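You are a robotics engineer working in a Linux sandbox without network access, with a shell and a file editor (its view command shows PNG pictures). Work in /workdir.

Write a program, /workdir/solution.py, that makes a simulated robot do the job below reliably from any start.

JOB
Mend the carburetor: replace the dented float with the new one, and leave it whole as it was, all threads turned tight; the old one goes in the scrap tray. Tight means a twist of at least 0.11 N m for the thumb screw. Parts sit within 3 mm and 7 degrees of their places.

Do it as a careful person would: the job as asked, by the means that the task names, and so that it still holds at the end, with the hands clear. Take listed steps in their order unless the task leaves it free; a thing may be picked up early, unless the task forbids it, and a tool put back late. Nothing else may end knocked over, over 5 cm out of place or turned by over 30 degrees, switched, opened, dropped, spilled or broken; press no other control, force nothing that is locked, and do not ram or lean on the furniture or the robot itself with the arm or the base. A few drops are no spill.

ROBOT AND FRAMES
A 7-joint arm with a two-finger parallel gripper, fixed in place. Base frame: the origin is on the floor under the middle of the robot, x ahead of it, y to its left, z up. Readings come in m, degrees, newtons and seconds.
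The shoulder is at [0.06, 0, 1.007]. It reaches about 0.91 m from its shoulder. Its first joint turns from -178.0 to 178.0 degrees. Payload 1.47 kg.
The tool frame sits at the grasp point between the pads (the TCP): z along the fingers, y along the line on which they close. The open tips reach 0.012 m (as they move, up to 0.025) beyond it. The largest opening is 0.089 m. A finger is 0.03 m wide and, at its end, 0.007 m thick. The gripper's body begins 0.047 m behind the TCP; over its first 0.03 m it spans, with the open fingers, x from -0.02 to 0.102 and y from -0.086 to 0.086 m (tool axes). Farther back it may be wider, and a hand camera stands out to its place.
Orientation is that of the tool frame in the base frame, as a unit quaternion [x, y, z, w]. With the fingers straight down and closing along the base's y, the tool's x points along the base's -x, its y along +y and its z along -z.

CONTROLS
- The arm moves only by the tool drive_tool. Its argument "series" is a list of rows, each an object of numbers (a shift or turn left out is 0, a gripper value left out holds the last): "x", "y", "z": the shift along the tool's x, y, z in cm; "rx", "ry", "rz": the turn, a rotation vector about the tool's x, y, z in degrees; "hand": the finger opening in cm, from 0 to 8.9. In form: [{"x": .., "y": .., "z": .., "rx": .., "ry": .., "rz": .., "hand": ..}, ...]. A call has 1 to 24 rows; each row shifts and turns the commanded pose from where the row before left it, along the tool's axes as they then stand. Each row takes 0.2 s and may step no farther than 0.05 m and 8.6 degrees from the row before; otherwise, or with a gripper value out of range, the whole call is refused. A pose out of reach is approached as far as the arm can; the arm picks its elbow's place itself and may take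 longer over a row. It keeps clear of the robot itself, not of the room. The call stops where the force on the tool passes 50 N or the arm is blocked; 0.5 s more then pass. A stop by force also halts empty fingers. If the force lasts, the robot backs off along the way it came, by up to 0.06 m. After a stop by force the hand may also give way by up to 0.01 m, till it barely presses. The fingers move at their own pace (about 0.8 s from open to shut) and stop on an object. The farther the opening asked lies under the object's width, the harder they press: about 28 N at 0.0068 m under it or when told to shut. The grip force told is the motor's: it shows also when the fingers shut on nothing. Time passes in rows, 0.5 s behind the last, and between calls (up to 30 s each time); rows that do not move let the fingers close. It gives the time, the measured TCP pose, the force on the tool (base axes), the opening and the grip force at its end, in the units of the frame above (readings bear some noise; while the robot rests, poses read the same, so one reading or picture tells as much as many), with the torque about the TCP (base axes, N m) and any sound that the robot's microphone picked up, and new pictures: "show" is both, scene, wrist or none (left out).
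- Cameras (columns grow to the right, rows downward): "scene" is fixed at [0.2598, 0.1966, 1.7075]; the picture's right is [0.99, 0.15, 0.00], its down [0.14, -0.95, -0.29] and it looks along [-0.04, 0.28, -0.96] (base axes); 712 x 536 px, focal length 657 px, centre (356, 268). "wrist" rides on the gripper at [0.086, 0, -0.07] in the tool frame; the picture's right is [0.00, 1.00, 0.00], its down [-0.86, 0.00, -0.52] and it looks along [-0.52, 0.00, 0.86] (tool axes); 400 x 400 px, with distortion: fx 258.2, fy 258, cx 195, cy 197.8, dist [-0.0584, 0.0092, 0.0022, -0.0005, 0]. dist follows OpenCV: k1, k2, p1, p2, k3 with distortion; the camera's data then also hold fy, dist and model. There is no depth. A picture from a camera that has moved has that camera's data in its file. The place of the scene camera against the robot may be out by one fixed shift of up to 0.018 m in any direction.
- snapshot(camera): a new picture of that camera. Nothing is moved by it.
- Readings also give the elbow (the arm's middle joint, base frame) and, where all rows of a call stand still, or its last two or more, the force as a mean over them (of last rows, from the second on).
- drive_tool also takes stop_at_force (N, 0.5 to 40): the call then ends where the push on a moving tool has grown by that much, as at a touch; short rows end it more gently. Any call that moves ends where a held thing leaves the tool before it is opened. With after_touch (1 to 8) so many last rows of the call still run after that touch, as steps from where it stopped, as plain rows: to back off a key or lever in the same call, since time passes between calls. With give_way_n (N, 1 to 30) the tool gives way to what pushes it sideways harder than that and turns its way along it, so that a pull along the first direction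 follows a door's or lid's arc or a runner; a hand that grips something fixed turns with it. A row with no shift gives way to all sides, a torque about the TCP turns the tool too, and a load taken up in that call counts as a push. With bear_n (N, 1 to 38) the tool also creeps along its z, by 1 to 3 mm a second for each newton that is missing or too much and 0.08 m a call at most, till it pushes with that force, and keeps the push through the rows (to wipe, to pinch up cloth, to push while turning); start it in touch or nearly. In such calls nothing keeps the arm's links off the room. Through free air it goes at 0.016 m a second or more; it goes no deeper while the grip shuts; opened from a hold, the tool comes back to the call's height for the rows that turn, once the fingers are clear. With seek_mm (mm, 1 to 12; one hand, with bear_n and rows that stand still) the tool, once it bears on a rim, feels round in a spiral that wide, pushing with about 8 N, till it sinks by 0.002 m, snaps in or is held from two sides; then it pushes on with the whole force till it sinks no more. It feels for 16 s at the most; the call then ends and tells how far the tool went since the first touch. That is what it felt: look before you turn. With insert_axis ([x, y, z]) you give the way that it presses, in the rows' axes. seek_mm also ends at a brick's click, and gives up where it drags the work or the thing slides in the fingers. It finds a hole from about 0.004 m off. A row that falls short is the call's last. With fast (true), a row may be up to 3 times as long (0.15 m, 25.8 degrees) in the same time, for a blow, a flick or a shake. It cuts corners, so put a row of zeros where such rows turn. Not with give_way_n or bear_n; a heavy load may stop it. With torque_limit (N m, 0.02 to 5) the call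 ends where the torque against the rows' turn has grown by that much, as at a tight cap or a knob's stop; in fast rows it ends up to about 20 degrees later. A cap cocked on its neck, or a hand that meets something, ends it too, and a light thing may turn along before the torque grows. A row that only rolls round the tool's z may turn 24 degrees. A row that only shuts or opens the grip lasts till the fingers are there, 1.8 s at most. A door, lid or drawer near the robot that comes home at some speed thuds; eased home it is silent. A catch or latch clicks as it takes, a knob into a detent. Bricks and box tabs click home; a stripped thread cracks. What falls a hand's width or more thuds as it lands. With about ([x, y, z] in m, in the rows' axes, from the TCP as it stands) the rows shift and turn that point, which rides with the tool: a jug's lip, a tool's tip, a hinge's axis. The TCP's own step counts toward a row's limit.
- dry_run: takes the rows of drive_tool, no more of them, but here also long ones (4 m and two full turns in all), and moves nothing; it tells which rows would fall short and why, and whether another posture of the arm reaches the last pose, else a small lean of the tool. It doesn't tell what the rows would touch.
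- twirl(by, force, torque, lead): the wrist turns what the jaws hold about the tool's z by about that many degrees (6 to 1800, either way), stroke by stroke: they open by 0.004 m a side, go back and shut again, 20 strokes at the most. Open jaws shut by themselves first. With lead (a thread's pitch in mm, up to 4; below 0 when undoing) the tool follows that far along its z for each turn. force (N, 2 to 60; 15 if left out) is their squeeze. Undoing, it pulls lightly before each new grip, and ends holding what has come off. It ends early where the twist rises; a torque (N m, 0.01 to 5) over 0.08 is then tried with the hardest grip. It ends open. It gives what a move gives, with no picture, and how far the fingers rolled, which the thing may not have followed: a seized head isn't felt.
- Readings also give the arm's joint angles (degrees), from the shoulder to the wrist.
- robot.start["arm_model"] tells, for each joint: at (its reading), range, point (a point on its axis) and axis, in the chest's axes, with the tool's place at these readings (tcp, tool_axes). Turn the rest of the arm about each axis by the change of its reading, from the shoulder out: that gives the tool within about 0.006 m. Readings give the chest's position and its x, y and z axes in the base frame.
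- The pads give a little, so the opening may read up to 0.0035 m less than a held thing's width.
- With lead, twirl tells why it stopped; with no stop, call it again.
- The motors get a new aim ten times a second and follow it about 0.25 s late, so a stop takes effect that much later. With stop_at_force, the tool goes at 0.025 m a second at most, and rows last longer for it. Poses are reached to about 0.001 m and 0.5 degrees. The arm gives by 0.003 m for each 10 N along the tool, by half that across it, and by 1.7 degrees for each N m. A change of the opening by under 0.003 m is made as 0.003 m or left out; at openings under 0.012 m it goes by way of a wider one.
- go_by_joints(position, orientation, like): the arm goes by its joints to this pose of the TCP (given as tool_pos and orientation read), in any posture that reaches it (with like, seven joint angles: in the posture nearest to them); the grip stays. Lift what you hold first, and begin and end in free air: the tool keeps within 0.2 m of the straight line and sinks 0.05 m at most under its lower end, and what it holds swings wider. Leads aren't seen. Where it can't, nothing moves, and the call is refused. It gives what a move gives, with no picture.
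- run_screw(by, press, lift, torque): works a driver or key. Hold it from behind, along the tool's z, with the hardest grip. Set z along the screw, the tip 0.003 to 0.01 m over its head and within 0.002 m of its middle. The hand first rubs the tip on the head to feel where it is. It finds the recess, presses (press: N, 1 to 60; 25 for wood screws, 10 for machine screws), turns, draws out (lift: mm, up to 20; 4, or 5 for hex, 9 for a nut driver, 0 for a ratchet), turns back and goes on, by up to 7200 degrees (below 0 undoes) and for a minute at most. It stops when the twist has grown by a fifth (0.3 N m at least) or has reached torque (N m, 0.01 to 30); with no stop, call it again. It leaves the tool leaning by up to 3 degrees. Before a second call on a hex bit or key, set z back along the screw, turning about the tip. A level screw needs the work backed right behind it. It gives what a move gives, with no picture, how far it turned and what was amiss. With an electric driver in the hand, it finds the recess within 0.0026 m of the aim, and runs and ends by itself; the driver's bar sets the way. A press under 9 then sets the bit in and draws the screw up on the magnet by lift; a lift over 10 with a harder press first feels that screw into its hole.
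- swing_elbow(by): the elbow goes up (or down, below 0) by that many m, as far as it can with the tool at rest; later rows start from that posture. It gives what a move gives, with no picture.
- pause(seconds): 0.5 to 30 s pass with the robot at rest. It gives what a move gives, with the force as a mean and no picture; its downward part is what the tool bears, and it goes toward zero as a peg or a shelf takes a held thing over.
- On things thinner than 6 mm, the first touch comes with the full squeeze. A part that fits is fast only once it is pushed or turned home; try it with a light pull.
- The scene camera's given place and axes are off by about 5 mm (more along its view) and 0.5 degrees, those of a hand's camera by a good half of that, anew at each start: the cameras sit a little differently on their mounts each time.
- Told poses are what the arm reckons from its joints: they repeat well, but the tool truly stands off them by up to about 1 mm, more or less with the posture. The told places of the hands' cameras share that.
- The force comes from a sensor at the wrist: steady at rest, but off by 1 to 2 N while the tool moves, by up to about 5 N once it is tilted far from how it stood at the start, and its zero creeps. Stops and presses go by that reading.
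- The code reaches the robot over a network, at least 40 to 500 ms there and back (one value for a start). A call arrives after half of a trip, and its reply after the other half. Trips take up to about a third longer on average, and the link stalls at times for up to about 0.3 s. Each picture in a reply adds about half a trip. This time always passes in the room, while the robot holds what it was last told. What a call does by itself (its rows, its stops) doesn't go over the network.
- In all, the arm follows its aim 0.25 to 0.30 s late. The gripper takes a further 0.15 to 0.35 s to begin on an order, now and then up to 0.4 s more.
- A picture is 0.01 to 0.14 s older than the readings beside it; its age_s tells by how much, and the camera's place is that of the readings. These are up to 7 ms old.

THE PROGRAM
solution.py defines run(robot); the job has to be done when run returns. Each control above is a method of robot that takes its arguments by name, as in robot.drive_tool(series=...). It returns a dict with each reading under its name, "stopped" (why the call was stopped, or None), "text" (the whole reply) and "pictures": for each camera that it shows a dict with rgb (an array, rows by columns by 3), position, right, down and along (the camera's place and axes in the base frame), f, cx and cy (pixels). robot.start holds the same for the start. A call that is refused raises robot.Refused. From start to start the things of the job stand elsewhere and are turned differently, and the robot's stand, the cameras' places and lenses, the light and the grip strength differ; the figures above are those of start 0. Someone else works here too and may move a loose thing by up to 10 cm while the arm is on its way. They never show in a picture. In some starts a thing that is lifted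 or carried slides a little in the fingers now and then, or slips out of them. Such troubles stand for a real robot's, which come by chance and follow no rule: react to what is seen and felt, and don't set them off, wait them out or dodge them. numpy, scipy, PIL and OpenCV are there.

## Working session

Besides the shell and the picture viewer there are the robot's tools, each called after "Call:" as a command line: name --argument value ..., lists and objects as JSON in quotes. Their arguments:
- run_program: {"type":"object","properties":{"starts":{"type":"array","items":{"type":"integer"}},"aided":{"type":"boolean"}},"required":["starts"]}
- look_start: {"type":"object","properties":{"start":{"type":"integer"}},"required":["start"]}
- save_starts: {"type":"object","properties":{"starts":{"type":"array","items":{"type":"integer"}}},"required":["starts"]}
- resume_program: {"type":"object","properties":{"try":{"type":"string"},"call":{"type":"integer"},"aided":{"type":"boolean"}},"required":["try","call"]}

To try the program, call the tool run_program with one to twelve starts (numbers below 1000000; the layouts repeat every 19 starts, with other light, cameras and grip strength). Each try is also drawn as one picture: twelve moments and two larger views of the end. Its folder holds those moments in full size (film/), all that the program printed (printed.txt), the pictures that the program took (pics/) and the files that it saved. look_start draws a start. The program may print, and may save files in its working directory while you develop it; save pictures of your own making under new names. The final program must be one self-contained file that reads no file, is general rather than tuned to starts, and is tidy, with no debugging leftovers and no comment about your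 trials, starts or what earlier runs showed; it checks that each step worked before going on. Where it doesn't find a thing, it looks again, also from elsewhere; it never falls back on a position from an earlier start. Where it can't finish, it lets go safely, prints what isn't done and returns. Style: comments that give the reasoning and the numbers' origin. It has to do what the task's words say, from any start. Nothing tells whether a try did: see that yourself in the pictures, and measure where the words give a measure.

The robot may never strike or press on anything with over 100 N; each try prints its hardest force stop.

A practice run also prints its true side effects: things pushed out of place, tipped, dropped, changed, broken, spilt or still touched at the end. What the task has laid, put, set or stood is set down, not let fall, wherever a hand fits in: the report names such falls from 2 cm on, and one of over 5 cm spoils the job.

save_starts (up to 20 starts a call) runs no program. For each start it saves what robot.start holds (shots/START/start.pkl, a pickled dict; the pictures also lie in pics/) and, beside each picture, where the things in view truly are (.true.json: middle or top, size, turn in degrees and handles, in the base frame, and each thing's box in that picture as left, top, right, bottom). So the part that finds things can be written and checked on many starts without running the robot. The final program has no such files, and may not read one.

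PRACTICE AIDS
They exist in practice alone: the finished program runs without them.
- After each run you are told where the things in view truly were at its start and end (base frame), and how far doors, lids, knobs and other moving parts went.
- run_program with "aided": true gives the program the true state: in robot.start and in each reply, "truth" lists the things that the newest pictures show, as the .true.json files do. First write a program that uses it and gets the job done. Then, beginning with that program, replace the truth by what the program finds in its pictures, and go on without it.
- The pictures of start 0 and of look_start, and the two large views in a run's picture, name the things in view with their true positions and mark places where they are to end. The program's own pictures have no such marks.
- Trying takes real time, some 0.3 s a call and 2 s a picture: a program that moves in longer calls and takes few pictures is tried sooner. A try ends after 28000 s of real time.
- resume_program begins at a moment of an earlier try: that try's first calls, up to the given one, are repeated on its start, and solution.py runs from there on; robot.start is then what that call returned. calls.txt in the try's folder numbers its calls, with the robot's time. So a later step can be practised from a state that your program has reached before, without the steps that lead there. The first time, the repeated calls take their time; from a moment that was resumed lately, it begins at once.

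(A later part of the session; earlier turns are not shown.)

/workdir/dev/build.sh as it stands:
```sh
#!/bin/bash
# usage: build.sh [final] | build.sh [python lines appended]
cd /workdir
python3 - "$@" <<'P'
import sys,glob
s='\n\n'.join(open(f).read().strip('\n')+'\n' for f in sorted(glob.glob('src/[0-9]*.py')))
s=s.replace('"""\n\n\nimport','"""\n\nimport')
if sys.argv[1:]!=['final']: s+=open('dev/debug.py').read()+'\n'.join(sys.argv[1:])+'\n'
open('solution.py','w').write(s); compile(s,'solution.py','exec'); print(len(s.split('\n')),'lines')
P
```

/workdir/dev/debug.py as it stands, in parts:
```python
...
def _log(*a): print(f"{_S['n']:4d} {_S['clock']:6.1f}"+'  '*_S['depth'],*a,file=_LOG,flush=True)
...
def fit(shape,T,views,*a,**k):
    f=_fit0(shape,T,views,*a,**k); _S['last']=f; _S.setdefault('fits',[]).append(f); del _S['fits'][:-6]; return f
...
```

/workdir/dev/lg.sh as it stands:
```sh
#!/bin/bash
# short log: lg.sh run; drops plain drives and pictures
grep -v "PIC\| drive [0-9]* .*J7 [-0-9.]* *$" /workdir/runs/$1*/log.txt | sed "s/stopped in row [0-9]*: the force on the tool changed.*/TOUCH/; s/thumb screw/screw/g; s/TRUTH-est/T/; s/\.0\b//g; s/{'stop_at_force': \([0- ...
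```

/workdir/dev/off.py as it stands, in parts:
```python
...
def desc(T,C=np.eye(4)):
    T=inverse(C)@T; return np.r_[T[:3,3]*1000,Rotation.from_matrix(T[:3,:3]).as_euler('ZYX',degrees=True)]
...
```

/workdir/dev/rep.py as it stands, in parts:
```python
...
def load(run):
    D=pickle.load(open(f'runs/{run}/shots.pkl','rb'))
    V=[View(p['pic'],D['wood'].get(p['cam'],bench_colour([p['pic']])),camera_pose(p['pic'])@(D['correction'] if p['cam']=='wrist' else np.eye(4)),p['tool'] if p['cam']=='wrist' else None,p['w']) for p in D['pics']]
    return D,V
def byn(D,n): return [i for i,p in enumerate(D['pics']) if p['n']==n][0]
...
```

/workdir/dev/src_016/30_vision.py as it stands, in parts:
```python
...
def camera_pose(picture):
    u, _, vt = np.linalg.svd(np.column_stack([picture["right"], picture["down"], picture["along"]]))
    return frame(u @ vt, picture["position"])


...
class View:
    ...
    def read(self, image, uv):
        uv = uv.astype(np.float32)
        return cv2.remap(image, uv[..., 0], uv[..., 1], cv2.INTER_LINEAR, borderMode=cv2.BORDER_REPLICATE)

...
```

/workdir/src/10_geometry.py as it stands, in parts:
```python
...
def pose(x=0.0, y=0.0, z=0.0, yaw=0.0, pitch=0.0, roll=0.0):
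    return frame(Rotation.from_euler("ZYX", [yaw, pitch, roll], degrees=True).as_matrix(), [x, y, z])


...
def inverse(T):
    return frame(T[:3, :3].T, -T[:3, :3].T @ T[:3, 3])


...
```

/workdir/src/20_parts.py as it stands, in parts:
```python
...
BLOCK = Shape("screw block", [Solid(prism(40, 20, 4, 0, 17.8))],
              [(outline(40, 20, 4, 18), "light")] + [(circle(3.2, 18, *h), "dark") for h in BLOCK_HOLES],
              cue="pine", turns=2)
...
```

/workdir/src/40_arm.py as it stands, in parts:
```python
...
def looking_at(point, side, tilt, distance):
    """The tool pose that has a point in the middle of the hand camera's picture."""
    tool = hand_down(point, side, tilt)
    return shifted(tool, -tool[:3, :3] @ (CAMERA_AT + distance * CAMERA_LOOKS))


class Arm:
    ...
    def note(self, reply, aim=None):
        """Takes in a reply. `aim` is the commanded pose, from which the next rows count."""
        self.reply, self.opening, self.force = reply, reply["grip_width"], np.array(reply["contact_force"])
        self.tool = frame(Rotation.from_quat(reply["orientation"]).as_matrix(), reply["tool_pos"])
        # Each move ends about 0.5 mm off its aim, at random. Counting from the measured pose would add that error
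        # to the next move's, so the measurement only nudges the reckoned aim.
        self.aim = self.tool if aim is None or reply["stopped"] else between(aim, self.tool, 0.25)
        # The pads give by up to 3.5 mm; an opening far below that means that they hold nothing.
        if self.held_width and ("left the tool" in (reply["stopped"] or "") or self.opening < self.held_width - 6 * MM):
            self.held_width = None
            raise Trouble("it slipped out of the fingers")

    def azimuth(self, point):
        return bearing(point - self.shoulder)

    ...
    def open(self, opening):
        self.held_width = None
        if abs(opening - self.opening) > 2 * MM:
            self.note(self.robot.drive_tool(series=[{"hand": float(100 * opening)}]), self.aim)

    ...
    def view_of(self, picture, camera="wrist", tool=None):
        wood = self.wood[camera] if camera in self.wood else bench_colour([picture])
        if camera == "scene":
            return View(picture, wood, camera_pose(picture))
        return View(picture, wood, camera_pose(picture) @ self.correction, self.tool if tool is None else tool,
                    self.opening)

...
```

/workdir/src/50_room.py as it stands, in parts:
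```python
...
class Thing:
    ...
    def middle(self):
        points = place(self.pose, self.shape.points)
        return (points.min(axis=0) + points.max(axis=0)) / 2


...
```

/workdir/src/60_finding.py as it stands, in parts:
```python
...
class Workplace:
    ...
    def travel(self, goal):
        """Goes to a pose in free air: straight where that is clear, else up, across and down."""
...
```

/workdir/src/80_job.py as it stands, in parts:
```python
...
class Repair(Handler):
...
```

Call:
run_program --starts '[7,8,9,10,11,12,13,14,15,16,17,18]' --aided true

```text
start 7: the program ran to its end; ended at 1375 s after 410 calls; force stops 0; side effects: none; picture: runs/018_start7/film.png
truly, at the start (base frame, m): new float middle [0.513, 0.247, 0.73], turned -120.0 degrees; air horn middle [0.379, 0.351, 0.854], turned -45.0 degrees; thumb screw middle [0.315, 0.358, 0.843], turned -45.0 degrees; thumb screw middle [0.386, 0.287, 0.843], turned -45.0 degrees; scrap top [0.217, 0.471, 0.724], turned -25.0 degrees; coil lead middle [0.683, 0.083, 0.816]; lead boot middle [0.723, 0.03, 0.865], turned -45.0 degrees
truly, at the end (base frame, m): air horn middle [0.379, 0.351, 0.854], turned -45.0 degrees; thumb screw middle [0.315, 0.358, 0.843], turned -60.0 degrees; thumb screw middle [0.386, 0.287, 0.843], turned -33.0 degrees; dented float middle [0.218, 0.48, 0.734], turned -9.0 degrees; scrap top [0.217, 0.471, 0.724], turned -25.0 degrees; scrap tray middle [0.217, 0.471, 0.734], turned -25.0 degrees; leaflet middle [0.525, 0.645, 0.853], turned -33.0 degrees; screw block middle [0.564, 0.298, 0.729], turned -45.0 degrees

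start 8: the program ran to its end; ended at 873 s after 286 calls; force stops 0; side effects: none; picture: runs/018_start8/film.png
truly, at the start (base frame, m): new float middle [0.572, 0.157, 0.73], turned 93.0 degrees; air horn middle [0.616, 0.28, 0.854], turned -90.0 degrees; thumb screw middle [0.576, 0.33, 0.843], turned -90.0 degrees; thumb screw middle [0.576, 0.23, 0.843], turned -90.0 degrees; scrap top [0.487, 0.259, 0.724], turned -7.0 degrees
truly, at the end (base frame, m): new float middle [0.572, 0.157, 0.73], turned 93.0 degrees; air horn middle [0.616, 0.28, 0.854], turned -90.0 degrees; thumb screw middle [0.687, 0.178, 0.728], turned -170.0 degrees; thumb screw middle [0.71, 0.087, 0.74], turned -164.0 degrees; scrap top [0.487, 0.259, 0.724], turned -7.0 degrees; scrap tray middle [0.487, 0.259, 0.734], turned -7.0 degrees; screw block middle [0.71, 0.109, 0.729], turned -90.0 degrees; leaflet middle [0.917, 0.351, 0.853], turned -92.0 degrees; coil lead middle [0.642, -0.124, 0.816]; lead boot middle [0.518, -0.095, 0.729], turned -91.0 degrees
solution.py:1802: UserWarning: Gimbal lock detected. Setting third angle to zero since it is not possible to uniquely determine all angles.
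  if after: _log('=',lab,after(self,r,*a),'cpu %.1f'%(_tm.process_time()-t) if _tm.process_time()-t>.5 else '')
Stopped: the screw block was not found. Not done: take out the second screw; lift off the air horn; lift out the baffle; put the dented float in the tray; fit the new float; put the baffle back; put the air horn back; tighten the first screw; tighten the second screw; see that the dented float is still in the tray.

start 9: the program ran to its end; ended at 1585 s after 705 calls; force stops 0; side effects: none; picture: runs/018_start9/film.png
truly, at the start (base frame, m): new float middle [0.429, 0.137, 0.73], turned -133.0 degrees; air horn middle [0.466, 0.03, 0.854], turned -90.0 degrees; thumb screw middle [0.426, 0.08, 0.843], turned -90.0 degrees; thumb screw middle [0.426, -0.02, 0.843], turned -90.0 degrees; scrap top [0.573, 0.219, 0.724], turned -115.0 degrees; scrap tray middle [0.573, 0.219, 0.734], turned -115.0 degrees
truly, at the end (base frame, m): air horn middle [0.466, 0.03, 0.854], turned -90.0 degrees; thumb screw middle [0.426, 0.08, 0.843], turned -68.0 degrees; thumb screw middle [0.426, -0.02, 0.843], turned -170.0 degrees; dented float middle [0.581, 0.22, 0.734], turned -83.0 degrees; scrap top [0.573, 0.219, 0.724], turned -115.0 degrees; scrap tray middle [0.573, 0.219, 0.734], turned -115.0 degrees; leaflet middle [0.789, 0.059, 0.853], turned -86.0 degrees; screw block middle [0.56, -0.149, 0.729], turned -88.0 degrees

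start 10: the program ran to its end; ended at 1277 s after 410 calls; force stops 0; side effects: none; picture: runs/018_start10/film.png
truly, at the start (base frame, m): new float middle [0.464, 0.067, 0.73], turned 44.0 degrees; air horn middle [0.466, 0.23, 0.854], turned -90.0 degrees; thumb screw middle [0.426, 0.28, 0.843], turned -90.0 degrees; thumb screw middle [0.426, 0.18, 0.843], turned -90.0 degrees; scrap top [0.506, 0.454, 0.724], turned -95.0 degrees; lead boot middle [0.482, -0.24, 0.865], turned -90.0 degrees; coil lead middle [0.492, -0.174, 0.816]; lead boot middle [0.368, -0.145, 0.729], turned -91.0 degrees; screw block middle [0.56, 0.06, 0.729], turned -90.0 degrees
truly, at the end (base frame, m): air horn middle [0.466, 0.23, 0.854], turned -90.0 degrees; thumb screw middle [0.426, 0.28, 0.843], turned 179.0 degrees; thumb screw middle [0.426, 0.18, 0.843], turned -151.0 degrees; dented float middle [0.512, 0.458, 0.734], turned -64.0 degrees; scrap top [0.506, 0.454, 0.724], turned -95.0 degrees; scrap tray middle [0.506, 0.454, 0.734], turned -95.0 degrees; leaflet middle [0.745, 0.367, 0.853], turned -83.0 degrees; screw block middle [0.561, 0.061, 0.729], turned -90.0 degrees

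start 11: the program ran to its end; ended at 1333 s after 420 calls; force stops 0; side effects: none; picture: runs/018_start11/film.png
truly, at the start (base frame, m): new float middle [0.052, 0.579, 0.73], turned 100.0 degrees; air horn middle [0.238, 0.563, 0.854], turned -45.0 degrees; thumb screw middle [0.174, 0.57, 0.843], turned -45.0 degrees; thumb screw middle [0.245, 0.499, 0.843], turned -45.0 degrees; scrap top [0.109, 0.679, 0.724], turned -33.0 degrees
truly, at the end (base frame, m): air horn middle [0.238, 0.563, 0.854], turned -45.0 degrees; thumb screw middle [0.174, 0.57, 0.843], turned -151.0 degrees; thumb screw middle [0.245, 0.499, 0.843], turned -130.0 degrees; dented float middle [0.114, 0.685, 0.734], turned -18.0 degrees; scrap top [0.109, 0.679, 0.724], turned -33.0 degrees; scrap tray middle [0.109, 0.679, 0.734], turned -33.0 degrees; leaflet middle [0.415, 0.817, 0.853], turned -40.0 degrees; screw block middle [0.424, 0.509, 0.729], turned -44.0 degrees

start 12: the program ran to its end; ended at 1465 s after 650 calls; force stops 0; side effects: none; picture: runs/018_start12/film.png
truly, at the start (base frame, m): new float middle [0.343, 0.338, 0.73], turned -88.0 degrees; air horn middle [0.344, 0.457, 0.854], turned -45.0 degrees; thumb screw middle [0.28, 0.464, 0.843], turned -45.0 degrees; thumb screw middle [0.351, 0.393, 0.843], turned -45.0 degrees; scrap top [0.219, 0.387, 0.724], turned -157.0 degrees; scrap tray middle [0.219, 0.387, 0.734], turned -157.0 degrees; screw block middle [0.53, 0.403, 0.729], turned -45.0 degrees; coil lead middle [0.648, 0.189, 0.816]; lead boot middle [0.687, 0.136, 0.865], turned -45.0 degrees
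truly, at the end (base frame, m): new float middle [0.326, 0.437, 0.816], turned -45.0 degrees; bowl baffle middle [0.475, 0.298, 0.731], turned -45.0 degrees; air horn middle [0.116, 0.544, 0.739], turned -45.0 degrees; thumb screw middle [0.546, 0.388, 0.74], turned -119.0 degrees; dented float middle [0.214, 0.39, 0.734], turned 68.0 degrees; scrap top [0.219, 0.387, 0.724], turned -157.0 degrees; scrap tray middle [0.219, 0.387, 0.734], turned -157.0 degrees; screw block middle [0.531, 0.403, 0.729], turned -46.0 degrees; leaflet middle [0.532, 0.741, 0.853], turned -52.0 degrees; coil lead middle [0.648, 0.189, 0.816]; lead boot middle [0.54, 0.123, 0.729], turned -46.0 degrees
Stopped: there is no way to take the new float. Not done: fit the new float; put the baffle back; put the air horn back; tighten the first screw; tighten the second screw; see that the dented float is still in the tray.

start 13: the program ran to its end; ended at 1248 s after 415 calls; force stops 0; side effects: none; picture: runs/018_start13/film.png
truly, at the start (base frame, m): new float middle [0.481, 0.166, 0.73], turned -80.0 degrees; air horn middle [0.379, 0.351, 0.854], turned -45.0 degrees; thumb screw middle [0.315, 0.358, 0.843], turned -45.0 degrees; thumb screw middle [0.386, 0.287, 0.843], turned -45.0 degrees; scrap top [0.317, 0.52, 0.724], turned -57.0 degrees
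truly, at the end (base frame, m): air horn middle [0.379, 0.351, 0.854], turned -45.0 degrees; thumb screw middle [0.315, 0.358, 0.843], turned -49.0 degrees; thumb screw middle [0.386, 0.287, 0.843], turned 136.0 degrees; dented float middle [0.317, 0.527, 0.734], turned -12.0 degrees; scrap top [0.317, 0.52, 0.724], turned -57.0 degrees; scrap tray middle [0.317, 0.52, 0.734], turned -57.0 degrees; leaflet middle [0.549, 0.657, 0.853], turned -43.0 degrees; screw block middle [0.567, 0.297, 0.729], turned -45.0 degrees

start 14: the program ran to its end; ended at 2534 s after 1337 calls; force stops 0; side effects: none; picture: runs/018_start14/film.png
truly, at the start (base frame, m): new float middle [0.225, 0.429, 0.73], turned 41.0 degrees; air horn middle [0.379, 0.351, 0.854], turned -45.0 degrees; thumb screw middle [0.315, 0.358, 0.843], turned -45.0 degrees; thumb screw middle [0.386, 0.287, 0.843], turned -45.0 degrees; scrap top [0.257, 0.574, 0.724], turned -72.0 degrees; screw block middle [0.566, 0.297, 0.729], turned -45.0 degrees
truly, at the end (base frame, m): new float middle [0.359, 0.333, 0.816], turned -44.0 degrees; bowl baffle middle [0.362, 0.334, 0.84], turned -45.0 degrees; air horn middle [0.474, 0.038, 0.739], turned -52.0 degrees; thumb screw middle [0.554, 0.314, 0.74], turned -104.0 degrees; thumb screw middle [0.585, 0.285, 0.74], turned -150.0 degrees; dented float middle [0.264, 0.576, 0.734], turned -90.0 degrees; scrap top [0.257, 0.574, 0.724], turned -72.0 degrees; leaflet middle [0.541, 0.594, 0.853], turned -38.0 degrees; scrap tray middle [0.257, 0.574, 0.734], turned -72.0 degrees
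Stopped: the arm cannot bring the camera there. Not done: put the air horn back; tighten the first screw; tighten the second screw; see that the dented float is still in the tray.

start 15: the program ran to its end; ended at 1296 s after 520 calls; force stops 0; side effects: none; picture: runs/018_start15/film.png
truly, at the start (base frame, m): new float middle [0.318, -0.27, 0.73], turned 92.0 degrees; air horn middle [0.466, -0.12, 0.854], turned -90.0 degrees; thumb screw middle [0.426, -0.07, 0.843], turned -90.0 degrees; thumb screw middle [0.426, -0.17, 0.843], turned -90.0 degrees; scrap top [0.517, 0.057, 0.724], turned -82.0 degrees; scrap tray middle [0.517, 0.057, 0.734], turned -82.0 degrees
truly, at the end (base frame, m): air horn middle [0.466, -0.12, 0.854], turned -90.0 degrees; thumb screw middle [0.426, -0.07, 0.843], turned -166.0 degrees; thumb screw middle [0.426, -0.17, 0.843], turned -116.0 degrees; dented float middle [0.527, 0.06, 0.734], turned -81.0 degrees; scrap top [0.517, 0.057, 0.724], turned -82.0 degrees; scrap tray middle [0.517, 0.057, 0.734], turned -82.0 degrees; leaflet middle [0.756, -0.132, 0.853], turned -83.0 degrees; screw block middle [0.563, -0.289, 0.729], turned -86.0 degrees

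start 16: the program ran to its end; ended at 1195 s after 404 calls; force stops 0; side effects: none; picture: runs/018_start16/film.png
truly, at the start (base frame, m): new float middle [0.428, -0.059, 0.73], turned 38.0 degrees; air horn middle [0.466, 0.08, 0.854], turned -90.0 degrees; thumb screw middle [0.426, 0.13, 0.843], turned -90.0 degrees; thumb screw middle [0.426, 0.03, 0.843], turned -90.0 degrees; scrap top [0.523, 0.29, 0.724], turned -63.0 degrees; coil lead middle [0.492, -0.324, 0.816]
truly, at the end (base frame, m): air horn middle [0.466, 0.08, 0.854], turned -90.0 degrees; thumb screw middle [0.426, 0.13, 0.843], turned 136.0 degrees; thumb screw middle [0.426, 0.03, 0.843], turned 161.0 degrees; dented float middle [0.532, 0.293, 0.734], turned -62.0 degrees; scrap top [0.523, 0.29, 0.724], turned -63.0 degrees; scrap tray middle [0.523, 0.29, 0.734], turned -63.0 degrees; leaflet middle [0.8, 0.144, 0.853], turned -97.0 degrees; screw block middle [0.56, -0.09, 0.729], turned -90.0 degrees

start 17: the program ran to its end; ended at 1323 s after 466 calls; force stops 0; side effects: none; picture: runs/018_start17/film.png
truly, at the start (base frame, m): new float middle [0.335, 0.532, 0.73], turned -119.0 degrees; air horn middle [0.344, 0.386, 0.854], turned -45.0 degrees; thumb screw middle [0.28, 0.393, 0.843], turned -45.0 degrees; thumb screw middle [0.351, 0.322, 0.843], turned -45.0 degrees; screw block middle [0.53, 0.332, 0.729], turned -45.0 degrees; leaflet middle [0.507, 0.654, 0.853], turned -32.0 degrees
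truly, at the end (base frame, m): air horn middle [0.344, 0.386, 0.854], turned -45.0 degrees; thumb screw middle [0.28, 0.393, 0.843], turned -151.0 degrees; thumb screw middle [0.351, 0.322, 0.843], turned 174.0 degrees; dented float middle [0.197, 0.582, 0.734], turned -13.0 degrees; scrap top [0.196, 0.573, 0.724], turned -28.0 degrees; scrap tray middle [0.196, 0.573, 0.734], turned -28.0 degrees; leaflet middle [0.507, 0.654, 0.853], turned -32.0 degrees

start 18: the program ran to its end; ended at 888 s after 392 calls; force stops 0; side effects: none; picture: runs/018_start18/film.png
truly, at the start (base frame, m): new float middle [0.45, 0.331, 0.73], turned -136.0 degrees; air horn middle [0.344, 0.457, 0.854], turned -45.0 degrees; thumb screw middle [0.28, 0.464, 0.843], turned -45.0 degrees; thumb screw middle [0.351, 0.393, 0.843], turned -45.0 degrees; scrap top [0.192, 0.588, 0.724], turned -158.0 degrees; scrap tray middle [0.192, 0.588, 0.734], turned -158.0 degrees
truly, at the end (base frame, m): new float middle [0.45, 0.331, 0.73], turned -136.0 degrees; air horn middle [0.344, 0.457, 0.854], turned -45.0 degrees; thumb screw middle [0.47, 0.436, 0.73], turned 167.0 degrees; thumb screw middle [0.565, 0.382, 0.74], turned -142.0 degrees; scrap top [0.192, 0.588, 0.724], turned -158.0 degrees; scrap tray middle [0.192, 0.588, 0.734], turned -158.0 degrees; screw block middle [0.55, 0.398, 0.729], turned -50.0 degrees; leaflet middle [0.477, 0.749, 0.853], turned -60.0 degrees
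Stopped: the screw block was not found. Not done: take out the second screw; lift off the air horn; lift out the baffle; put the dented float in the tray; fit the new float; put the baffle back; put the air horn back; tighten the first screw; tighten the second screw; see that the dented float is still in the tray.
```

```bash
cd /workdir; cat > dev/tr.sh <<'P'
#!/bin/bash
# troubles of a run: tr.sh 018 [max lines each]
for d in $(ls -d /workdir/runs/$1_start* | sort -V); do echo "== ${d##*start}"; awk '/#### STEP/{s=$5} /!!|left the tool/{ $2="s" s; print}' $d/log.txt | sed 's/ F \[.*left the tool.*/ SLIP/; s/Trouble //; s/thumb screw/screw/g' | grep -v "slipped out" | cut -c1-120 | awk '{k=$0; sub(/^[0-9]+ /,"",k); if(c[k]++==0){o[n++]=k; f[k]=$1}} END{for(i=0;i<n;i++) print "  " f[o[i]], o[i], (c[o[i]]>1?"x" c[o[i]]:"")}' | head -${2:-8}; done
P
chmod +x dev/tr.sh; dev/tr.sh 018; echo; grep -c "dry " runs/018_start*/log.txt | sed 's/runs.018_start//; s/.log.txt//' | tr '\n' ' '
```

```text
== 7
== 8
  88 s2 drive 24 [109.4 68.7 92.1 | 143.3 -0.3 -179.7] SLIP 
  175 s2 !! locate screw block Lost the screw block was not found x2
  203 s2 !! pick screw the hand met something beside the screw 
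== 9
  306 s7 !! pick baffle the baffle is not where it was 
  426 s10 drive 5 [150.3 96.9 68.3 | 77.5 10.3 172.1] SLIP 
  515 s10 !! put Seat the arm cannot put the screw down like that 
  519 s10 drive 19 [192.7 -2.2 -19.7 | 83.7 -23.6 179.9] SLIP 
  655 s10 !! locate screw block Lost the screw block was not found 
== 10
== 11
== 12
  300 s6 !! plan new float Seat OutOfReach there is no way to take the new float x30
== 13
== 14
  327 s8 !! pick air horn the air horn is not where it was 
  359 s8 !! locate air horn OutOfReach the arm cannot bring the camera there x31
== 15
  302 s6 !! pick new float the new float is not where it was 
  407 s9 !! pick screw the screw is not where it was 
  433 s9 !! locate screw block OutOfReach the arm cannot bring the camera there 
== 16
== 17
  399 s9 !! pick screw the screw is caught 
  402 s9 drive 2 [47.2 -36.4 72.9 | 124.6 13.1 179.4] SLIP 
== 18
  72 s1 !! pick screw the screw is not where it was 
  88 s1 !! locate screw OutOfReach the arm cannot bring the camera there x2
  148 s1 !! locate screw Lost the screw was not found 
  221 s2 !! put Seat OutOfReach the arm fell short 
  230 s2 !! pick screw the screw is not where it was 
  337 s2 !! locate screw block Lost the screw block was not found x2

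10:0 11:0 12:0 13:0 14:126 15:5 16:0 17:0 18:14 7:0 8:0 9:7 
```

```bash
cd /workdir; L(){ W=${4:-190} dev/lg.sh $1 | awk -v a=$2 -v b=$3 '$1>=a && $1<=b' | sed 's/cpu.*//' ; }; echo 18; L 018_start18 28 92 | grep -v "twirl" | head -42; echo; L 018_start18 148 232 | grep -v "search\|twirl" | head -40
```

```text
18
 30 42.8 = search screw block [171.2 94.1 -115 | 179.8 -0 0]1.00 [245 -58.3 -115 | 82.7 0 0]0.10 
 30 42.8 = refine screw block [170.5 94.2 -115 | 179.9 -0 0] sup 0.92 seen 1.00 col 1.00 T [-1. -1.2 -0.4] yaw 0 tilt 0 
 30 42.8 = recognise screw block [170.5 94.2 -115 | 179.9 -0 0] 
 30 42.8 > bring screw Seat
 31 42.8 = plan screw Seat grip [-0 0 17.1 | 180 0 180] cost 0+1+0 tool [50 -40 35.1 | 120.1 0 -180] to [192.5 94.1 -67.9 | 89.9 0 -180] open 0.032 -> Seat 
 31 42.8 > pick screw
 37 52 = confirm screw True [50 -40 18 | -59.9 -0 -0] d [ 0.3 0.4 -0. ] 0.6 sup 0.71 seen 0.88 col 0.95 T [ 0.1 -1. -0.5] yaw 0 tilt 0
 40 55.2 = confirm screw True [50.1 -39.8 18 | -59.9 -0 -0] d [ 0. -1.4 -0. ] 3.3 sup 0.88 seen 0.76 col 0.95 T [ 0.1 -0.3 -0.5] yaw 0 tilt 0
 41 56.7 > unscrew screw
 47 234.6 > put Seat
 53 243.3 = regard [0 0 17.1 | 180 0 180] taken [0 0 17.1 | 180 0 180] (0.88 [-0.1 -0.1 1.1] -0) (0.88 [-0. -0.2 1.3] -2) T [ 0.1 -0.6 -1.2] yaw -91 tilt 1 
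 53 243.3 = confirm screw block True [170.5 94.2 -115 | 179.9 -0 0] d [-0.2 0.2 0. ] 0.1 sup 0.97 seen 1.00 col 1.00 T [-0.9 -1.3 -0.4] yaw 0 tilt 0
 55 245.7 = regard [0 0 17.1 | 180 0 180] taken [0 0 17.1 | 180 0 180] (0.73 [-0. -0.1 1.8] -0) (0.84 [-0. -0.1 1.9] -2.5) T [ 0.2 -0.4 -0.7] yaw -91 tilt 1 
 55 245.7 = confirm screw block True [170.4 94.3 -115 | 180 -0 0] d [-0.2 0.1 0. ] 0.1 sup 0.96 seen 0.73 col 1.00 T [-0.7 -1.4 -0.4] yaw 0 tilt 0
 57 251.3 drive 21 f3 [192.3 94.3 -66.8 | 90 0.3 180] F [-0.3, -0.1, 0.3] w 0.02 J7 6.3 TOUCH
 57 251.3 = lower Seat True gap 1.1 target [192.3 94.3 -85 | -90 -0 -0] 
 59 254.3 > check screw Seat
 68 262.3 = refit screw block True [171.5 94.5 -115 | -179.9 -0 0] sup 0.80 seen 0.83 col 1.00 T [-1.9 -1.5 -0.4] yaw 0 tilt 0 
 68 262.3 = refine screw [190.7 93.6 -92.2 | -100.9 -0 -0] sup 0.68 seen 0.61 col 0.94 T [0.8 0.1 6.7] yaw -91 tilt 0 
 69 262.3 = plan screw Seat grip [-0 0 22.1 | 180 0 180] cost 17.5+0+0 tool [190.7 93.6 -70.1 | 79.1 0 -180] to [193.5 94.5 -62.9 | 90.1 0 -180] open 0.032 -> Seat 
 69 262.3 > pick screw
 72 265.5 = confirm screw False [190.7 93.6 -92.2 | -100.9 -0 -0] d [-0.5 -4.9 0. ] 1.2 sup 1.00 seen 0.58 col 1.00 T [0.8 0.1 6.7] yaw -91 tilt 0
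 72 265.5 !! pick screw Trouble the screw is not where it was
 72 265.5 > recover 
 72 265.5 > locate screw
 75 267 = search screw [188.1 91.1 -102.4 | 41.1 -90 -31.9]0.26 [194.9 90.2 -102.4 | 40.6 -90 126]0.24 
 78 270.7 = search screw [191.5 90.7 -105.2 | 40.9 -90 48.7]0.00 [192.4 90.5 -105.2 | 40.9 -90 77.4]0.00 
 78 270.7 = search screw [191 102.6 -4 | 44.2 0 -180]0.35 [192.9 102.4 -0.2 | 41.2 -90 -66.2]0.31 
 81 275.2 = search screw [192.8 104 -105.2 | 40.9 -90 -131.1]0.00 [192.9 104.3 -105.2 | 40.9 -90 -101.5]0.00 
 81 275.2 = search screw [183.8 63.3 -0.2 | 40.9 -90 99.8]0.27 [184.1 69.5 -0.2 | 40.9 -90 34.8]0.24 
 84 279.8 = search screw [-132.1 308 -105.2 | 41 -90 -133.6]0.35 [-130.1 307.3 -105.2 | 41 -90 -141.8]0.25 
 84 279.8 = search screw 
 85 279.8 dry would fall short: row 1 (row 1: the arm is stretched; short by 0.085 m and 4 degrees; no clear posture reaches the last pose from here)
 86 279.8 dry would fall short: row 2, 3 (row 2: the arm is stretched; short by 0.272 m and 17 degrees; no clear posture reaches the last pose from here)
 87 279.8 dry would fall short: row 1 (row 1: the arm is stretched; short by 0.245 m and 20 degrees; no clear posture reaches the last pose from here)
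 88 279.8 dry would fall short: row 2, 3, 4 (row 2: the arm is stretched; short by 0.054 m and 7 degrees; no clear posture reaches the last pose from here)
 88 279.8 !! locate screw OutOfReach the arm cannot bring the camera there
 88 279.8 > recover 
 91 285.1 go_by 0 [0.1 0.6 270.4 | 103.4 -0.1 -179.9] F [-0.2, 0.2, -0.2] w 0.0316 J7 -0.2 
 91 285.1 > locate screw

 148 361.7 = refine screw [-127.3 -412.2 -103.3 | 49.3 0 -180] sup 0.10 seen 0.88 col 0.26 T [ 77.1 371.2 100.7] yaw 0 tilt 0 
 148 361.7 = recognise screw None 
 148 361.7 !! locate screw Lost the screw was not found
 148 361.7 > recover 
 148 361.7 #### STEP 1 take out the first screw
 148 361.7 > bring screw Seat
 148 361.7 > locate screw
 159 378.9 = refine screw [191.9 94.9 -86.1 | 47.2 0 -0] sup 0.77 seen 0.93 col 0.97 T [-0.4 -1.2 0.6] yaw -91 tilt 0 
 159 378.9 = recognise screw [191.9 94.9 -86.1 | 47.2 0 -0] 
 159 378.9 #### STEP 2 take out the second screw
 159 378.9 > bring screw Seat
 160 378.9 = plan screw Seat grip [-0 0 17.1 | 180 0 180] cost 0+2+0 tool [-50 -40 35.1 | 150.1 -0 -180] to [149.5 94.4 -67.9 | 90.1 0 -180] open 0.032 -> Seat 
 160 378.9 > pick screw
 165 387.4 = confirm screw True [-50 -40 18 | -29.9 0 -0] d [-0.1 0.2 -0. ] 3.8 sup 0.75 seen 0.88 col 0.92 T [-0.1 -1.1 -0.5] yaw 0 tilt 0
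 168 390.5 = confirm screw True [-50.1 -39.9 18 | -29.9 0 -0] d [ 0.5 -0.4 -0. ] 6.2 sup 0.86 seen 0.76 col 0.96 T [-0.3 -0.9 -0.5] yaw 0 tilt 0
 169 391.9 > unscrew screw
 175 568.5 > put Seat
 181 577.9 = regard [0 0 17.1 | 180 0 180] taken [0 0 17.1 | 180 0 180] (0.82 [-0.1 -0.3 0.8] -0) (0.82 [-0. -0.4 1. ] -1.6) T [-1.4 -0.5 -0.7] yaw -120 tilt 1 
 181 577.9 = confirm screw block True [171.5 94.5 -115 | -179.9 -0 0] d [-1.9 0.6 -0. ] 0.2 sup 0.94 seen 0.82 col 1.00 T [-1. -1.8 -0.4] yaw 0 tilt 0
 183 580.1 = regard [0 0 17.1 | 180 0 180] taken [0 0 17.1 | 180 0 180] (0.74 [-0. 0.1 1.2] -0) (0.76 [-0.1 0. 1.1] 3.1) T [-0.9 -0.4 -0.6] yaw -120 tilt 1 
 183 580.1 = confirm screw block True [170.5 94.7 -115 | 180 -0 0] d [-0.3 0.2 0. ] 0.1 sup 0.96 seen 0.53 col 1.00 T [-0.8 -1.9 -0.4] yaw 0 tilt 0
 185 583.5 drive 20 f3 [149.1 94.7 -55.7 | 89.9 -0.1 180] F [-0.4, 0.1, 0.2] w 0.02 J7 5.7 TOUCH
 186 583.5 = regard [0 0 17.1 | 180 0 180] taken [0 0 17.1 | 180 0 180] (0.78 [-0. -0.1 1. ] -0) (0.78 [-0. -0.1 0.9] 0) T [-0.8 -0.4 -0.7] yaw -120 tilt 1 
 187 587.1 drive 2 {'bear_n': 8, 'seek_mm': 3, 'insert_axis': [-0.0018499646624715446, -0.0007628101043307992, 0.9999979978737419]} [148.6 96.3 -67.6 | 89.9 0.1 -179.9] F [-0.4, 0, 0] w 0.02
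 187 587.1 = lower Seat True gap 0.3 target [148.4 94.9 -85 | -90.1 -0 -0] 
 189 590.1 > check screw Seat
 200 600.3 = refit screw block True [169 96.4 -115 | 178.6 -0 0] sup 0.79 seen 0.73 col 1.00 T [ 1.2 -1.3 -0.4] yaw -1 tilt 0 
 200 600.3 = refine screw [147.3 96.3 -85.6 | -105 -12.7 -17.2] sup 0.65 seen 0.95 col 0.94 T [ 4.4 0.7 -0.6] yaw -120 tilt 0 
 201 600.3 = plan screw Seat grip [-5.2 0 19.4 | 0 -15 180] cost 6.3+10+15 tool [149.7 96.5 -65.7 | 27.8 6.1 -177.2] to [146.9 91.7 -65.6 | 88.6 -15 -180] open 0.032 -> Seat 
 201 600.3 > pick screw
 204 602.2 = confirm screw True [147.3 96.3 -85.6 | 28.6 21 2.9] d [2. 0.4 0. ] 0.7 sup 0.92 seen 1.00 col 0.99 T [ 3.4 0.5 -0.6] yaw -120 tilt 0
 207 605.3 = confirm screw True [148.4 96.5 -85.6 | 28.6 21 2.9] d [0.3 0.2 0. ] 3 sup 0.84 seen 0.96 col 1.00 T [ 3.2 0.4 -0.6] yaw -120 tilt 0
 209 609.4 > put Seat
 213 613.1 = regard [-0.1 0 19.8 | 0 -15 180] taken [-0.1 0 19.8 | 0 -15 180] (0.73 [-1.4 0.1 1.7] 0) (0.80 [-3.1 0.1 3.1] 6.2) T [0. 3.1 1.5] yaw -56 tilt 21 
 213 613.1 = confirm screw block True [169 96.4 -115 | 178.6 -0 0] d [1.7 0.6 0. ] 0.8 sup 0.94 seen 0.64 col 1.00 T [-0.3 -0.9 -0.4] yaw -2 tilt 0
 215 615.5 = regard [-0.1 0 19.8 | 0 -15 180] taken [-0.1 0 19.8 | 0 -15 180] (0.70 [ 0.1 0.1 -0. ] 0) (0.72 [-0.2 -0. 0.1] 2) T [0. 2.2 1. ] yaw -57 tilt 21 
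 215 615.5 = confirm screw block True [169.9 96.7 -115 | 178.2 -0 0] d [0.2 0.1 0. ] 0.8 sup 0.91 seen 0.53 col 1.00 T [-0.4 -0.9 -0.4] yaw -2 tilt 0
 217 619.1 drive 21 f3 [147.8 92.2 -53.9 | 87.7 -14.7 -179.8] F [-0.8, 0, 0.9] w 0.02 J7 6 TOUCH
 218 619.1 = regard [-0.1 0 19.8 | 0 -15 180] taken [-0.1 0 19.8 | 0 -15 180] (0.79 [-0. -0. 0.2] 0) (0.79 [-0. -0. 0.2] 0.5) T [-0.3 2.1 1.6] yaw -57 tilt 21 
 219 636.6 drive 2 {'bear_n': 8, 'seek_mm': 3, 'insert_axis': [-0.2544250131426138, 0.0027844351474471396, 0.9670884962650989]} [155.6 94.1 -60.1 | 89.4 -15.9 -179.9] F [1.3, 1.3, 6.6] w 0.0
```

```bash
cd /workdir; grep PIC runs/018_start18/log.txt | awk '$1>=59 && $1<=75 || $1>=189 && $1<=200 {printf "%s ",$1}'; python3 dev/rep.py 018_start18 "[62,65,68,72,192,196,200,204]" n 380 2>&1 | tail -1; L(){ W=${4:-190} dev/lg.sh $1 | awk -v a=$2 -v b=$3 '$1>=a && $1<=b' | sed 's/cpu.*//' ; };  L 018_start18 219 300 | grep -v "twirl\|dry" | cut -c1-170 | head -36
```

```text
62 65 68 72 75 194 197 200 IndexError: list index out of range
 219 636.6 drive 2 {'bear_n': 8, 'seek_mm': 3, 'insert_axis': [-0.2544250131426138, 0.0027844351474471396, 0.9670884962650989]} [155.6 94.1 -60.1 | 89.4 -15.9 -179.9] F [
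 219 636.6 = lower Seat True gap 5.8 target [148 97.6 -85 | 87.8 0 0] 
 221 639.8 !! put Seat OutOfReach the arm fell short
 221 639.8 > recover 
 225 645.1 go_by 0 [0.8 0.5 269.6 | 103.2 -0.3 179.8] F [-0.6, 0.6, -0.6] w 0.0325 J7 0 
 226 645.1 = plan screw Seat grip [0 0 17.1 | 0 0 180] cost 0+0+0 tool [148 97.6 -67.9 | 87.8 0 -180] to [148 97.6 -67.9 | 87.8 0 -180] open 0.032 -> Seat 
 226 645.1 > pick screw
 230 650.1 = confirm screw False [148 97.6 -85 | 87.8 0 0] d [ 3.3 -1.2 0. ] 2.3 sup 0.29 seen 0.88 col 0.88 T [6.7 1.7 7.5] yaw 4 tilt 93
 230 650.1 !! pick screw Trouble the screw is not where it was
 230 650.1 > recover 
 230 650.1 > locate screw
 233 652.4 = search screw [155 87.9 -95.2 | 40.6 -90 50.5]0.94 [203.2 106.3 -99 | 46.9 0 -180]0.89 
 241 663.6 = search screw [155 87.9 -95.2 | 40.6 -90 50.5]0.94 [154.7 87.9 -95.2 | 40 -90 44.8]0.66 
 241 663.6 = search screw [205.2 105.6 -105.2 | 46.4 0 -180]0.46 [154.9 90.6 -105.2 | 45.1 0 -180]0.00 
 241 663.6 = search screw [198.8 107.1 -85.2 | 48.6 0 0]0.71 [154.4 92.2 -85.2 | 37.9 0 -0]0.68 
 241 663.6 = refine screw [154.9 89.2 -88.1 | 51.3 -90 39.7] sup 0.86 seen 0.99 col 0.97 T [0. 0.1 0.5] yaw 4 tilt 93 
 241 663.6 = recognise screw [154.9 89.2 -88.1 | 51.3 -90 39.7] 
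 241 663.6 > locate screw block
 244 669.7 = search screw block [165 -13 -115 | 176.7 -0 0]0.24 [169.9 40.7 -115 | 136.7 -0 0]0.19 
 247 672.2 = search screw block [-95 208.2 -115 | 123.2 0 0]0.39 [131.1 49.9 -115 | 96 0 0]0.08 
 250 675.4 = search screw block [183.2 107.4 -115 | 174.2 -0 0]0.34 [-63.8 -68.3 -115 | -161.7 -0 0]0.17 
 259 686.4 = search screw block [183.2 107.4 -115 | 174.2 -0 0]0.34 [-63.8 -68.3 -115 | -161.7 -0 0]0.17 
 259 686.4 = refine screw block [176.5 107.8 -115 | 175.2 -0 0] sup 0.81 seen 0.60 col 1.00 T [ 0.1 -0.7 -0.4] yaw -4 tilt 0 
 259 686.4 = recognise screw block [176.5 107.8 -115 | 175.2 -0 0] 
 264 686.4 = plan screw Seat grip [12.8 0 18.5 | 0 45 180] cost 27.5+47+50 tool [151.9 70.7 -75.7 | 105.5 -43.1 159.2] to [167.4 108.6 -59.5 | -4.8 45 180] open 0.032 -> 
 264 686.4 > pick screw
 268 696.3 = confirm screw True [154.9 89.2 -88.1 | -179 -75 -90] d [-0.7 -0.5 -0. ] 0.8 sup 0.85 seen 0.80 col 0.99 T [0.3 0.4 0.5] yaw 4 tilt 93
 271 700.2 = confirm screw True [154.6 88.9 -88.1 | -179 -75 -90] d [ 0.1 -0.4 0. ] 0.7 sup 0.79 seen 1.00 col 1.00 T [0.3 0.6 0.5] yaw 4 tilt 93
 274 705.1 > put Seat
 279 712.5 = regard [2.1 0 25.4 | 0 45 180] taken [4.1 0 22.1 | 0 45 180] (0.85 [-2. -0.1 3.3] 0) (0.84 [-2. -0.1 3.3] -0.3) T [ 3. -0.3 0.3] yaw -155 tilt 1 
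 279 712.5 = confirm screw block True [176.5 107.8 -115 | 175.2 -0 0] d [ 1.7 -0.7 -0. ] 0 sup 0.76 seen 0.86 col 0.78 T [-1.4 -1.1 -0.4] yaw -5 tilt 0
 281 714.9 = regard [1.8 0 25.5 | 0 45 180] taken [4.1 0 22.1 | 0 45 180] (0.76 [-2.2 -0. 3.4] 0) (0.71 [-1.4 0. 2.1] -0.4) T [ 3.4 -0.2 -0.1] yaw -155 tilt 0 
 281 714.9 = confirm screw block True [177.3 107.5 -115 | 175.2 -0 0] d [ 1.7 -0.6 -0. ] 0 sup 0.50 seen 0.75 col 0.77 T [-1.4 -1.1 -0.4] yaw -5 tilt 0
 283 718.2 drive 15 f3 [172.3 107.8 -51.6 | -4.7 44.9 -179.9] F [-0.5, 0, 0.3] w 0.02 J7 57.7 TOUCH
 284 718.2 = regard [2.8 0 24.9 | -0 45 180] taken [4.1 0 22.1 | 0 45 180] (0.68 [-1.3 0.1 2.9] 0) (0.68 [-0.7 0.1 1.9] -0.3) T [2.2 0.2 0.7] yaw -155 tilt 0 
 285 731 drive 2 {'bear_n': 8, 'seek_mm': 3, 'insert_axis': [0.7057171622955117, 0.0006485175169785862, 0.7084933777154169]} [169.3 104.8 -57 | -4.4 45.2 -179.8] F [-0.7,
```

View /workdir/v/m.png

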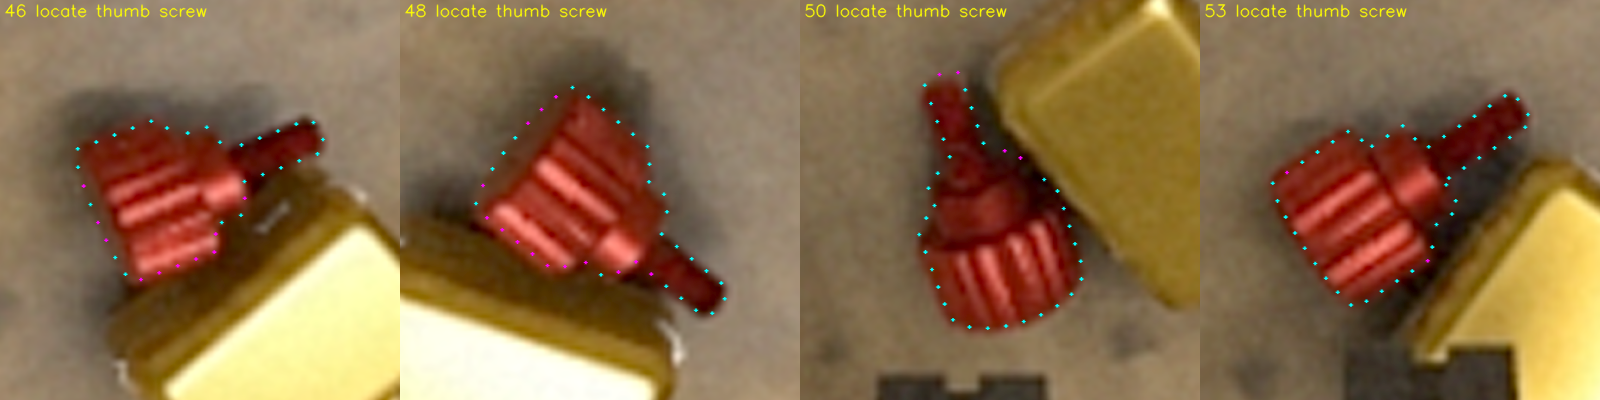

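```bash
cd /workdir; python3 dev/rep.py 018_start18 "[62,65,68,72,194,197,200,204]" n 350 2>&1 | tail -1; cp v/m.png v/m1.png; python3 dev/rep.py 018_start18 "[244,247,250,279]" w 400 2>&1 | tail -1
```

```text
(no output)
```

View /workdir/v/m1.png

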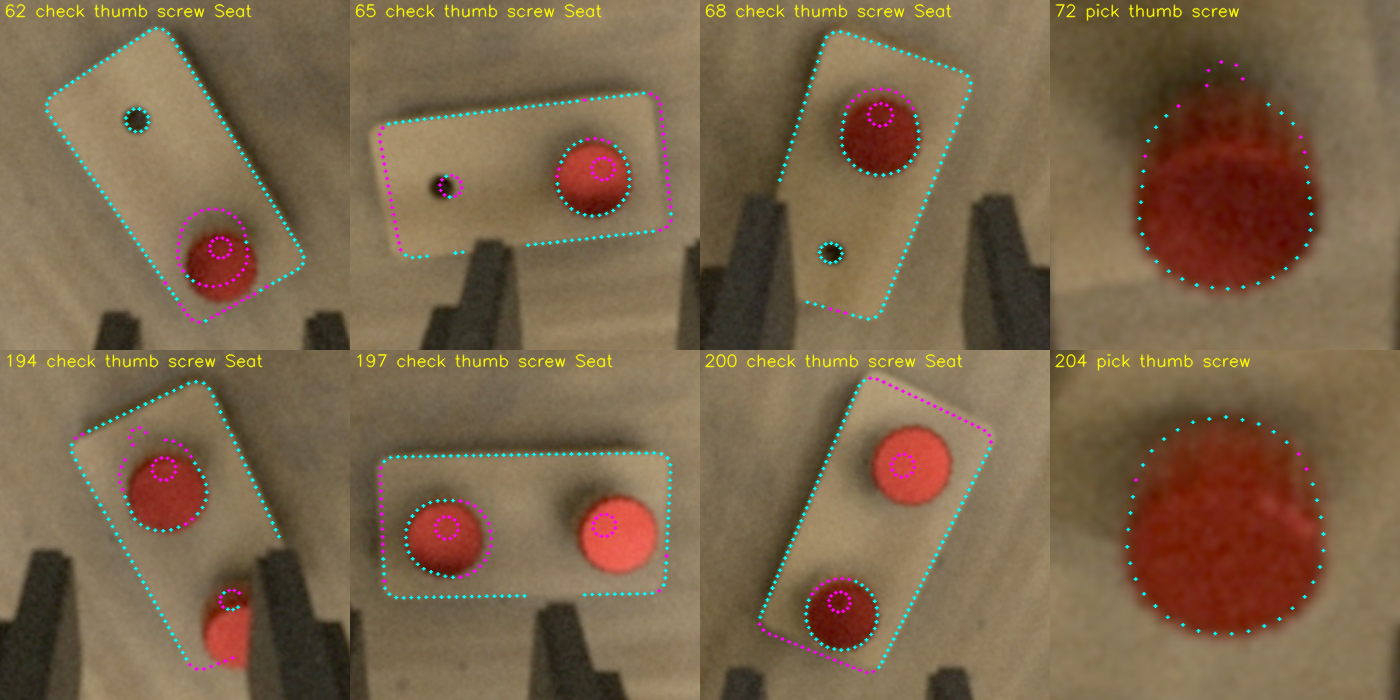

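View /workdir/v/m.png

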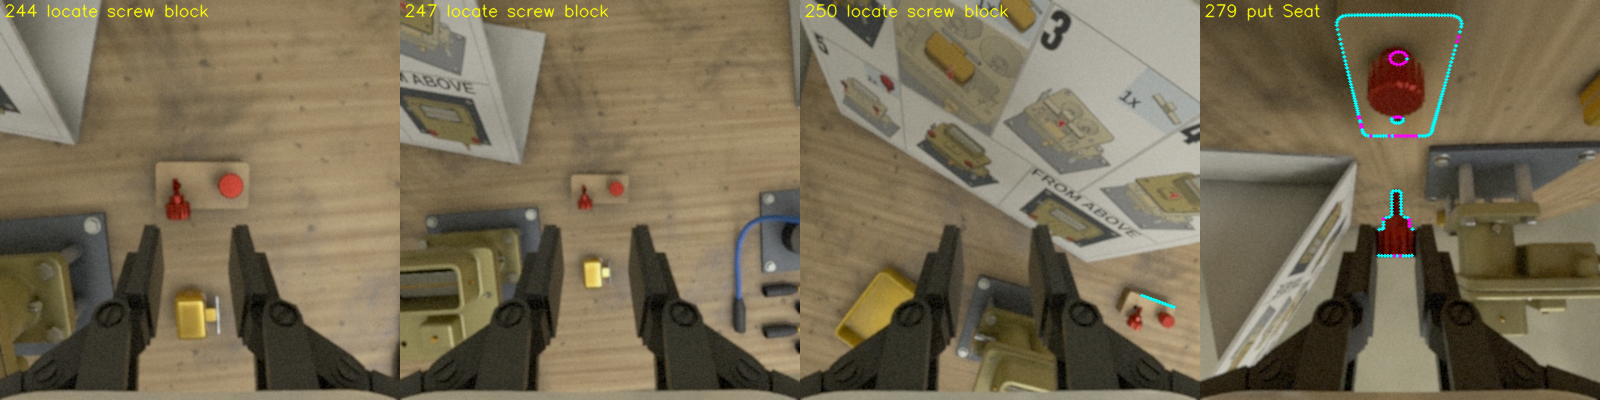

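```bash
cd /workdir; cat > dev/t14.py <<'P'
import sys,warnings; warnings.simplefilter('ignore'); sys.argv=['x']
exec(open('dev/rep.py').read())
D,V=load('018_start18'); C=D['C']; print(desc(D['correction']))
for n in [p['n'] for p in D['pics'] if 22<p['n']<205]:
    i=byn(D,n); p=D['pics'][i]; v=V[i]
    t=[x for x in p['truth'] if x['name']=='screw block']
    if not t or not ('check' in p['tag'] or 'block' in p['tag']): continue
    T=pose(*t[0]['centre'][:2],C[2,3]-.115,yaw=t[0]['yaw']); f=fit(BLOCK,T,[v])
    mount=inverse(p['tool'])@camera_pose(p['pic'])
    print(n,p['tag'][:12],'tool',desc(p['tool'],C).round(),'err',(f.pose-T)[:3,3]@C[:3,:3]*1000,'%.2f'%f.support,'age',p['pic'].get('age_s'),desc(mount).round(1))
P
python3 dev/t14.py; grep -h " cal " runs/018_start*/log.txt | cut -c16-50
```

```text
[-0.07  0.45 -1.85  0.02  0.05 -0.18]
24 locate screw tool [168.  71.  24.  86. -25. 180.] err [1.63 1.12 0.  ] 1.00 age 0.103 [ 86.8   0.8 -69.3  90.2  -0.  -31.2]
27 locate screw tool [151. 102.  23. 160.  -5. 180.] err [-0.1   1.03  0.  ] 1.00 age 0.1 [ 86.7  -0.2 -69.7  90.   -0.  -31.2]
30 locate screw tool [193.  99.  23.  10.  -5. 180.] err [0.92 1.41 0.  ] 1.00 age 0.108 [ 85.9  -1.2 -69.7  90.    0.1 -31.1]
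62 check thumb  tool [202.  88. -15. 149. -12. 180.] err [1.86 1.55 0.  ] 0.82 age 0.124 [ 86.3   0.8 -69.6  90.1  -0.  -31.2]
65 check thumb  tool [ 190.   71.  -18.   83.  -20. -180.] err [-0.7   1.77  0.  ] 0.90 age 0.119 [ 86.6  -0.5 -70.   90.   -0.1 -31.1]
68 check thumb  tool [ 181.   90.  -15.   19.  -12. -180.] err [2.07 1.2  0.  ] 0.86 age 0.105 [ 86.5  -0.6 -69.4  90.    0.  -31.1]
194 check thumb  tool [ 159.   90.  -15.  153.  -12. -180.] err [-0.63  1.47  0.  ] 0.76 age 0.103 [ 86.9   0.3 -69.6  90.1   0.  -31.2]
197 check thumb  tool [ 147.   72.  -18.   88.  -20. -180.] err [-1.94  1.59  0.  ] 0.81 age 0.098 [ 87.   -1.1 -69.5  90.   -0.  -31.2]
200 check thumb  tool [ 137.   90.  -15.   23.  -12. -180.] err [0.7  1.01 0.  ] 0.75 age 0.094 [ 86.4  -0.7 -69.5  90.    0.1 -31.2]
 [-1.7 1.0 -7.1 | 0.1 0.3 0.2] C [4
 [0.1 -0.8 3.0 | -0.0 0.1 -0.2] C [
 [2.0 1.3 0.5 | 0.2 0.4 0.2] C [343
 [0.7 2.6 2.8 | 0.1 0.1 0.1] C [378
 [0.2 -0.5 0.7 | -0.1 -0.1 0.2] C [
 [2.4 -1.4 3.9 | -0.1 0.4 -0.2] C [
 [1.0 -1.1 -2.3 | -0.1 -0.1 -0.3] C
 [-0.3 -1.1 8.0 | -0.2 0.4 -0.2] C 
 [-0.1 0.4 -1.8 | 0.0 0.0 -0.2] C [
 [-2.1 0.2 0.4 | -0.0 0.3 -0.1] C [
 [-1.3 0.9 -2.7 | -0.3 0.2 -0.1] C 
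 [0.6 1.5 5.1 | -0.2 -0.1 -0.4] C [
```

```bash
cd /workdir; cat > dev/e1.py <<'P'
def _exp(self):
    arm=self.arm; C=self.bench.frame; pt=self.block.middle(); R=arm.robot.r
    t=[x for x in R.snapshot(camera='scene')['truth'] if x['name']=='screw block'][0]; T=pose(*t['centre'][:2],self.bench.z,yaw=t['yaw'])
    for twist,tilt in ((65,12),(0,20),(-65,12),(65,12),(0,20)):
        self.travel(looking_at(pt,arm.azimuth(pt)+twist,tilt,0.18)); goal=looking_at(pt,arm.azimuth(pt)+twist,tilt,0.18)
        _log('moved',twist,(arm.tool-goal)[:3,3]@C[:3,:3]*1000,arm.reply['clock'])
        for k in range(4):
            if k==3: R.pause(seconds=1.5)
            o=R.snapshot(camera='wrist'); v=arm.view_of(o['pictures']['wrist']); f=fit(BLOCK,T,[v])
            _log('   ',o['clock'],(np.array(o['tool_pos'])-goal[:3,3])@C[:3,:3]*1000,(v.eye-goal[:3,3])@C[:3,:3]*1000,'err',(f.pose-T)[:3,3]@C[:3,:3]*1000)
_st1=Repair.steps
Repair.steps=lambda self:(_st1(self),[('x',lambda:_exp(self))])[1]
P
dev/build.sh "RESUME='/workdir/runs/018_start18/state1.pkl'" "$(cat dev/e1.py)"; grep "STEP 1" runs/018_start18/log.txt; python3 -c "
import pickle; print(pickle.load(open('/workdir/runs/018_start18/state1.pkl','rb'))['n'], pickle.load(open('/workdir/runs/018_start12/state1.pkl','rb'))['n'])"; dev/build.sh "RESUME='/workdir/runs/018_start12/state1.pkl'" "$(cat dev/e1.py)"
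```

```text
1875 lines
  21   24.2 #### STEP 1 take out the first screw
 148  361.7 #### STEP 1 take out the first screw
148 21
1875 lines
```

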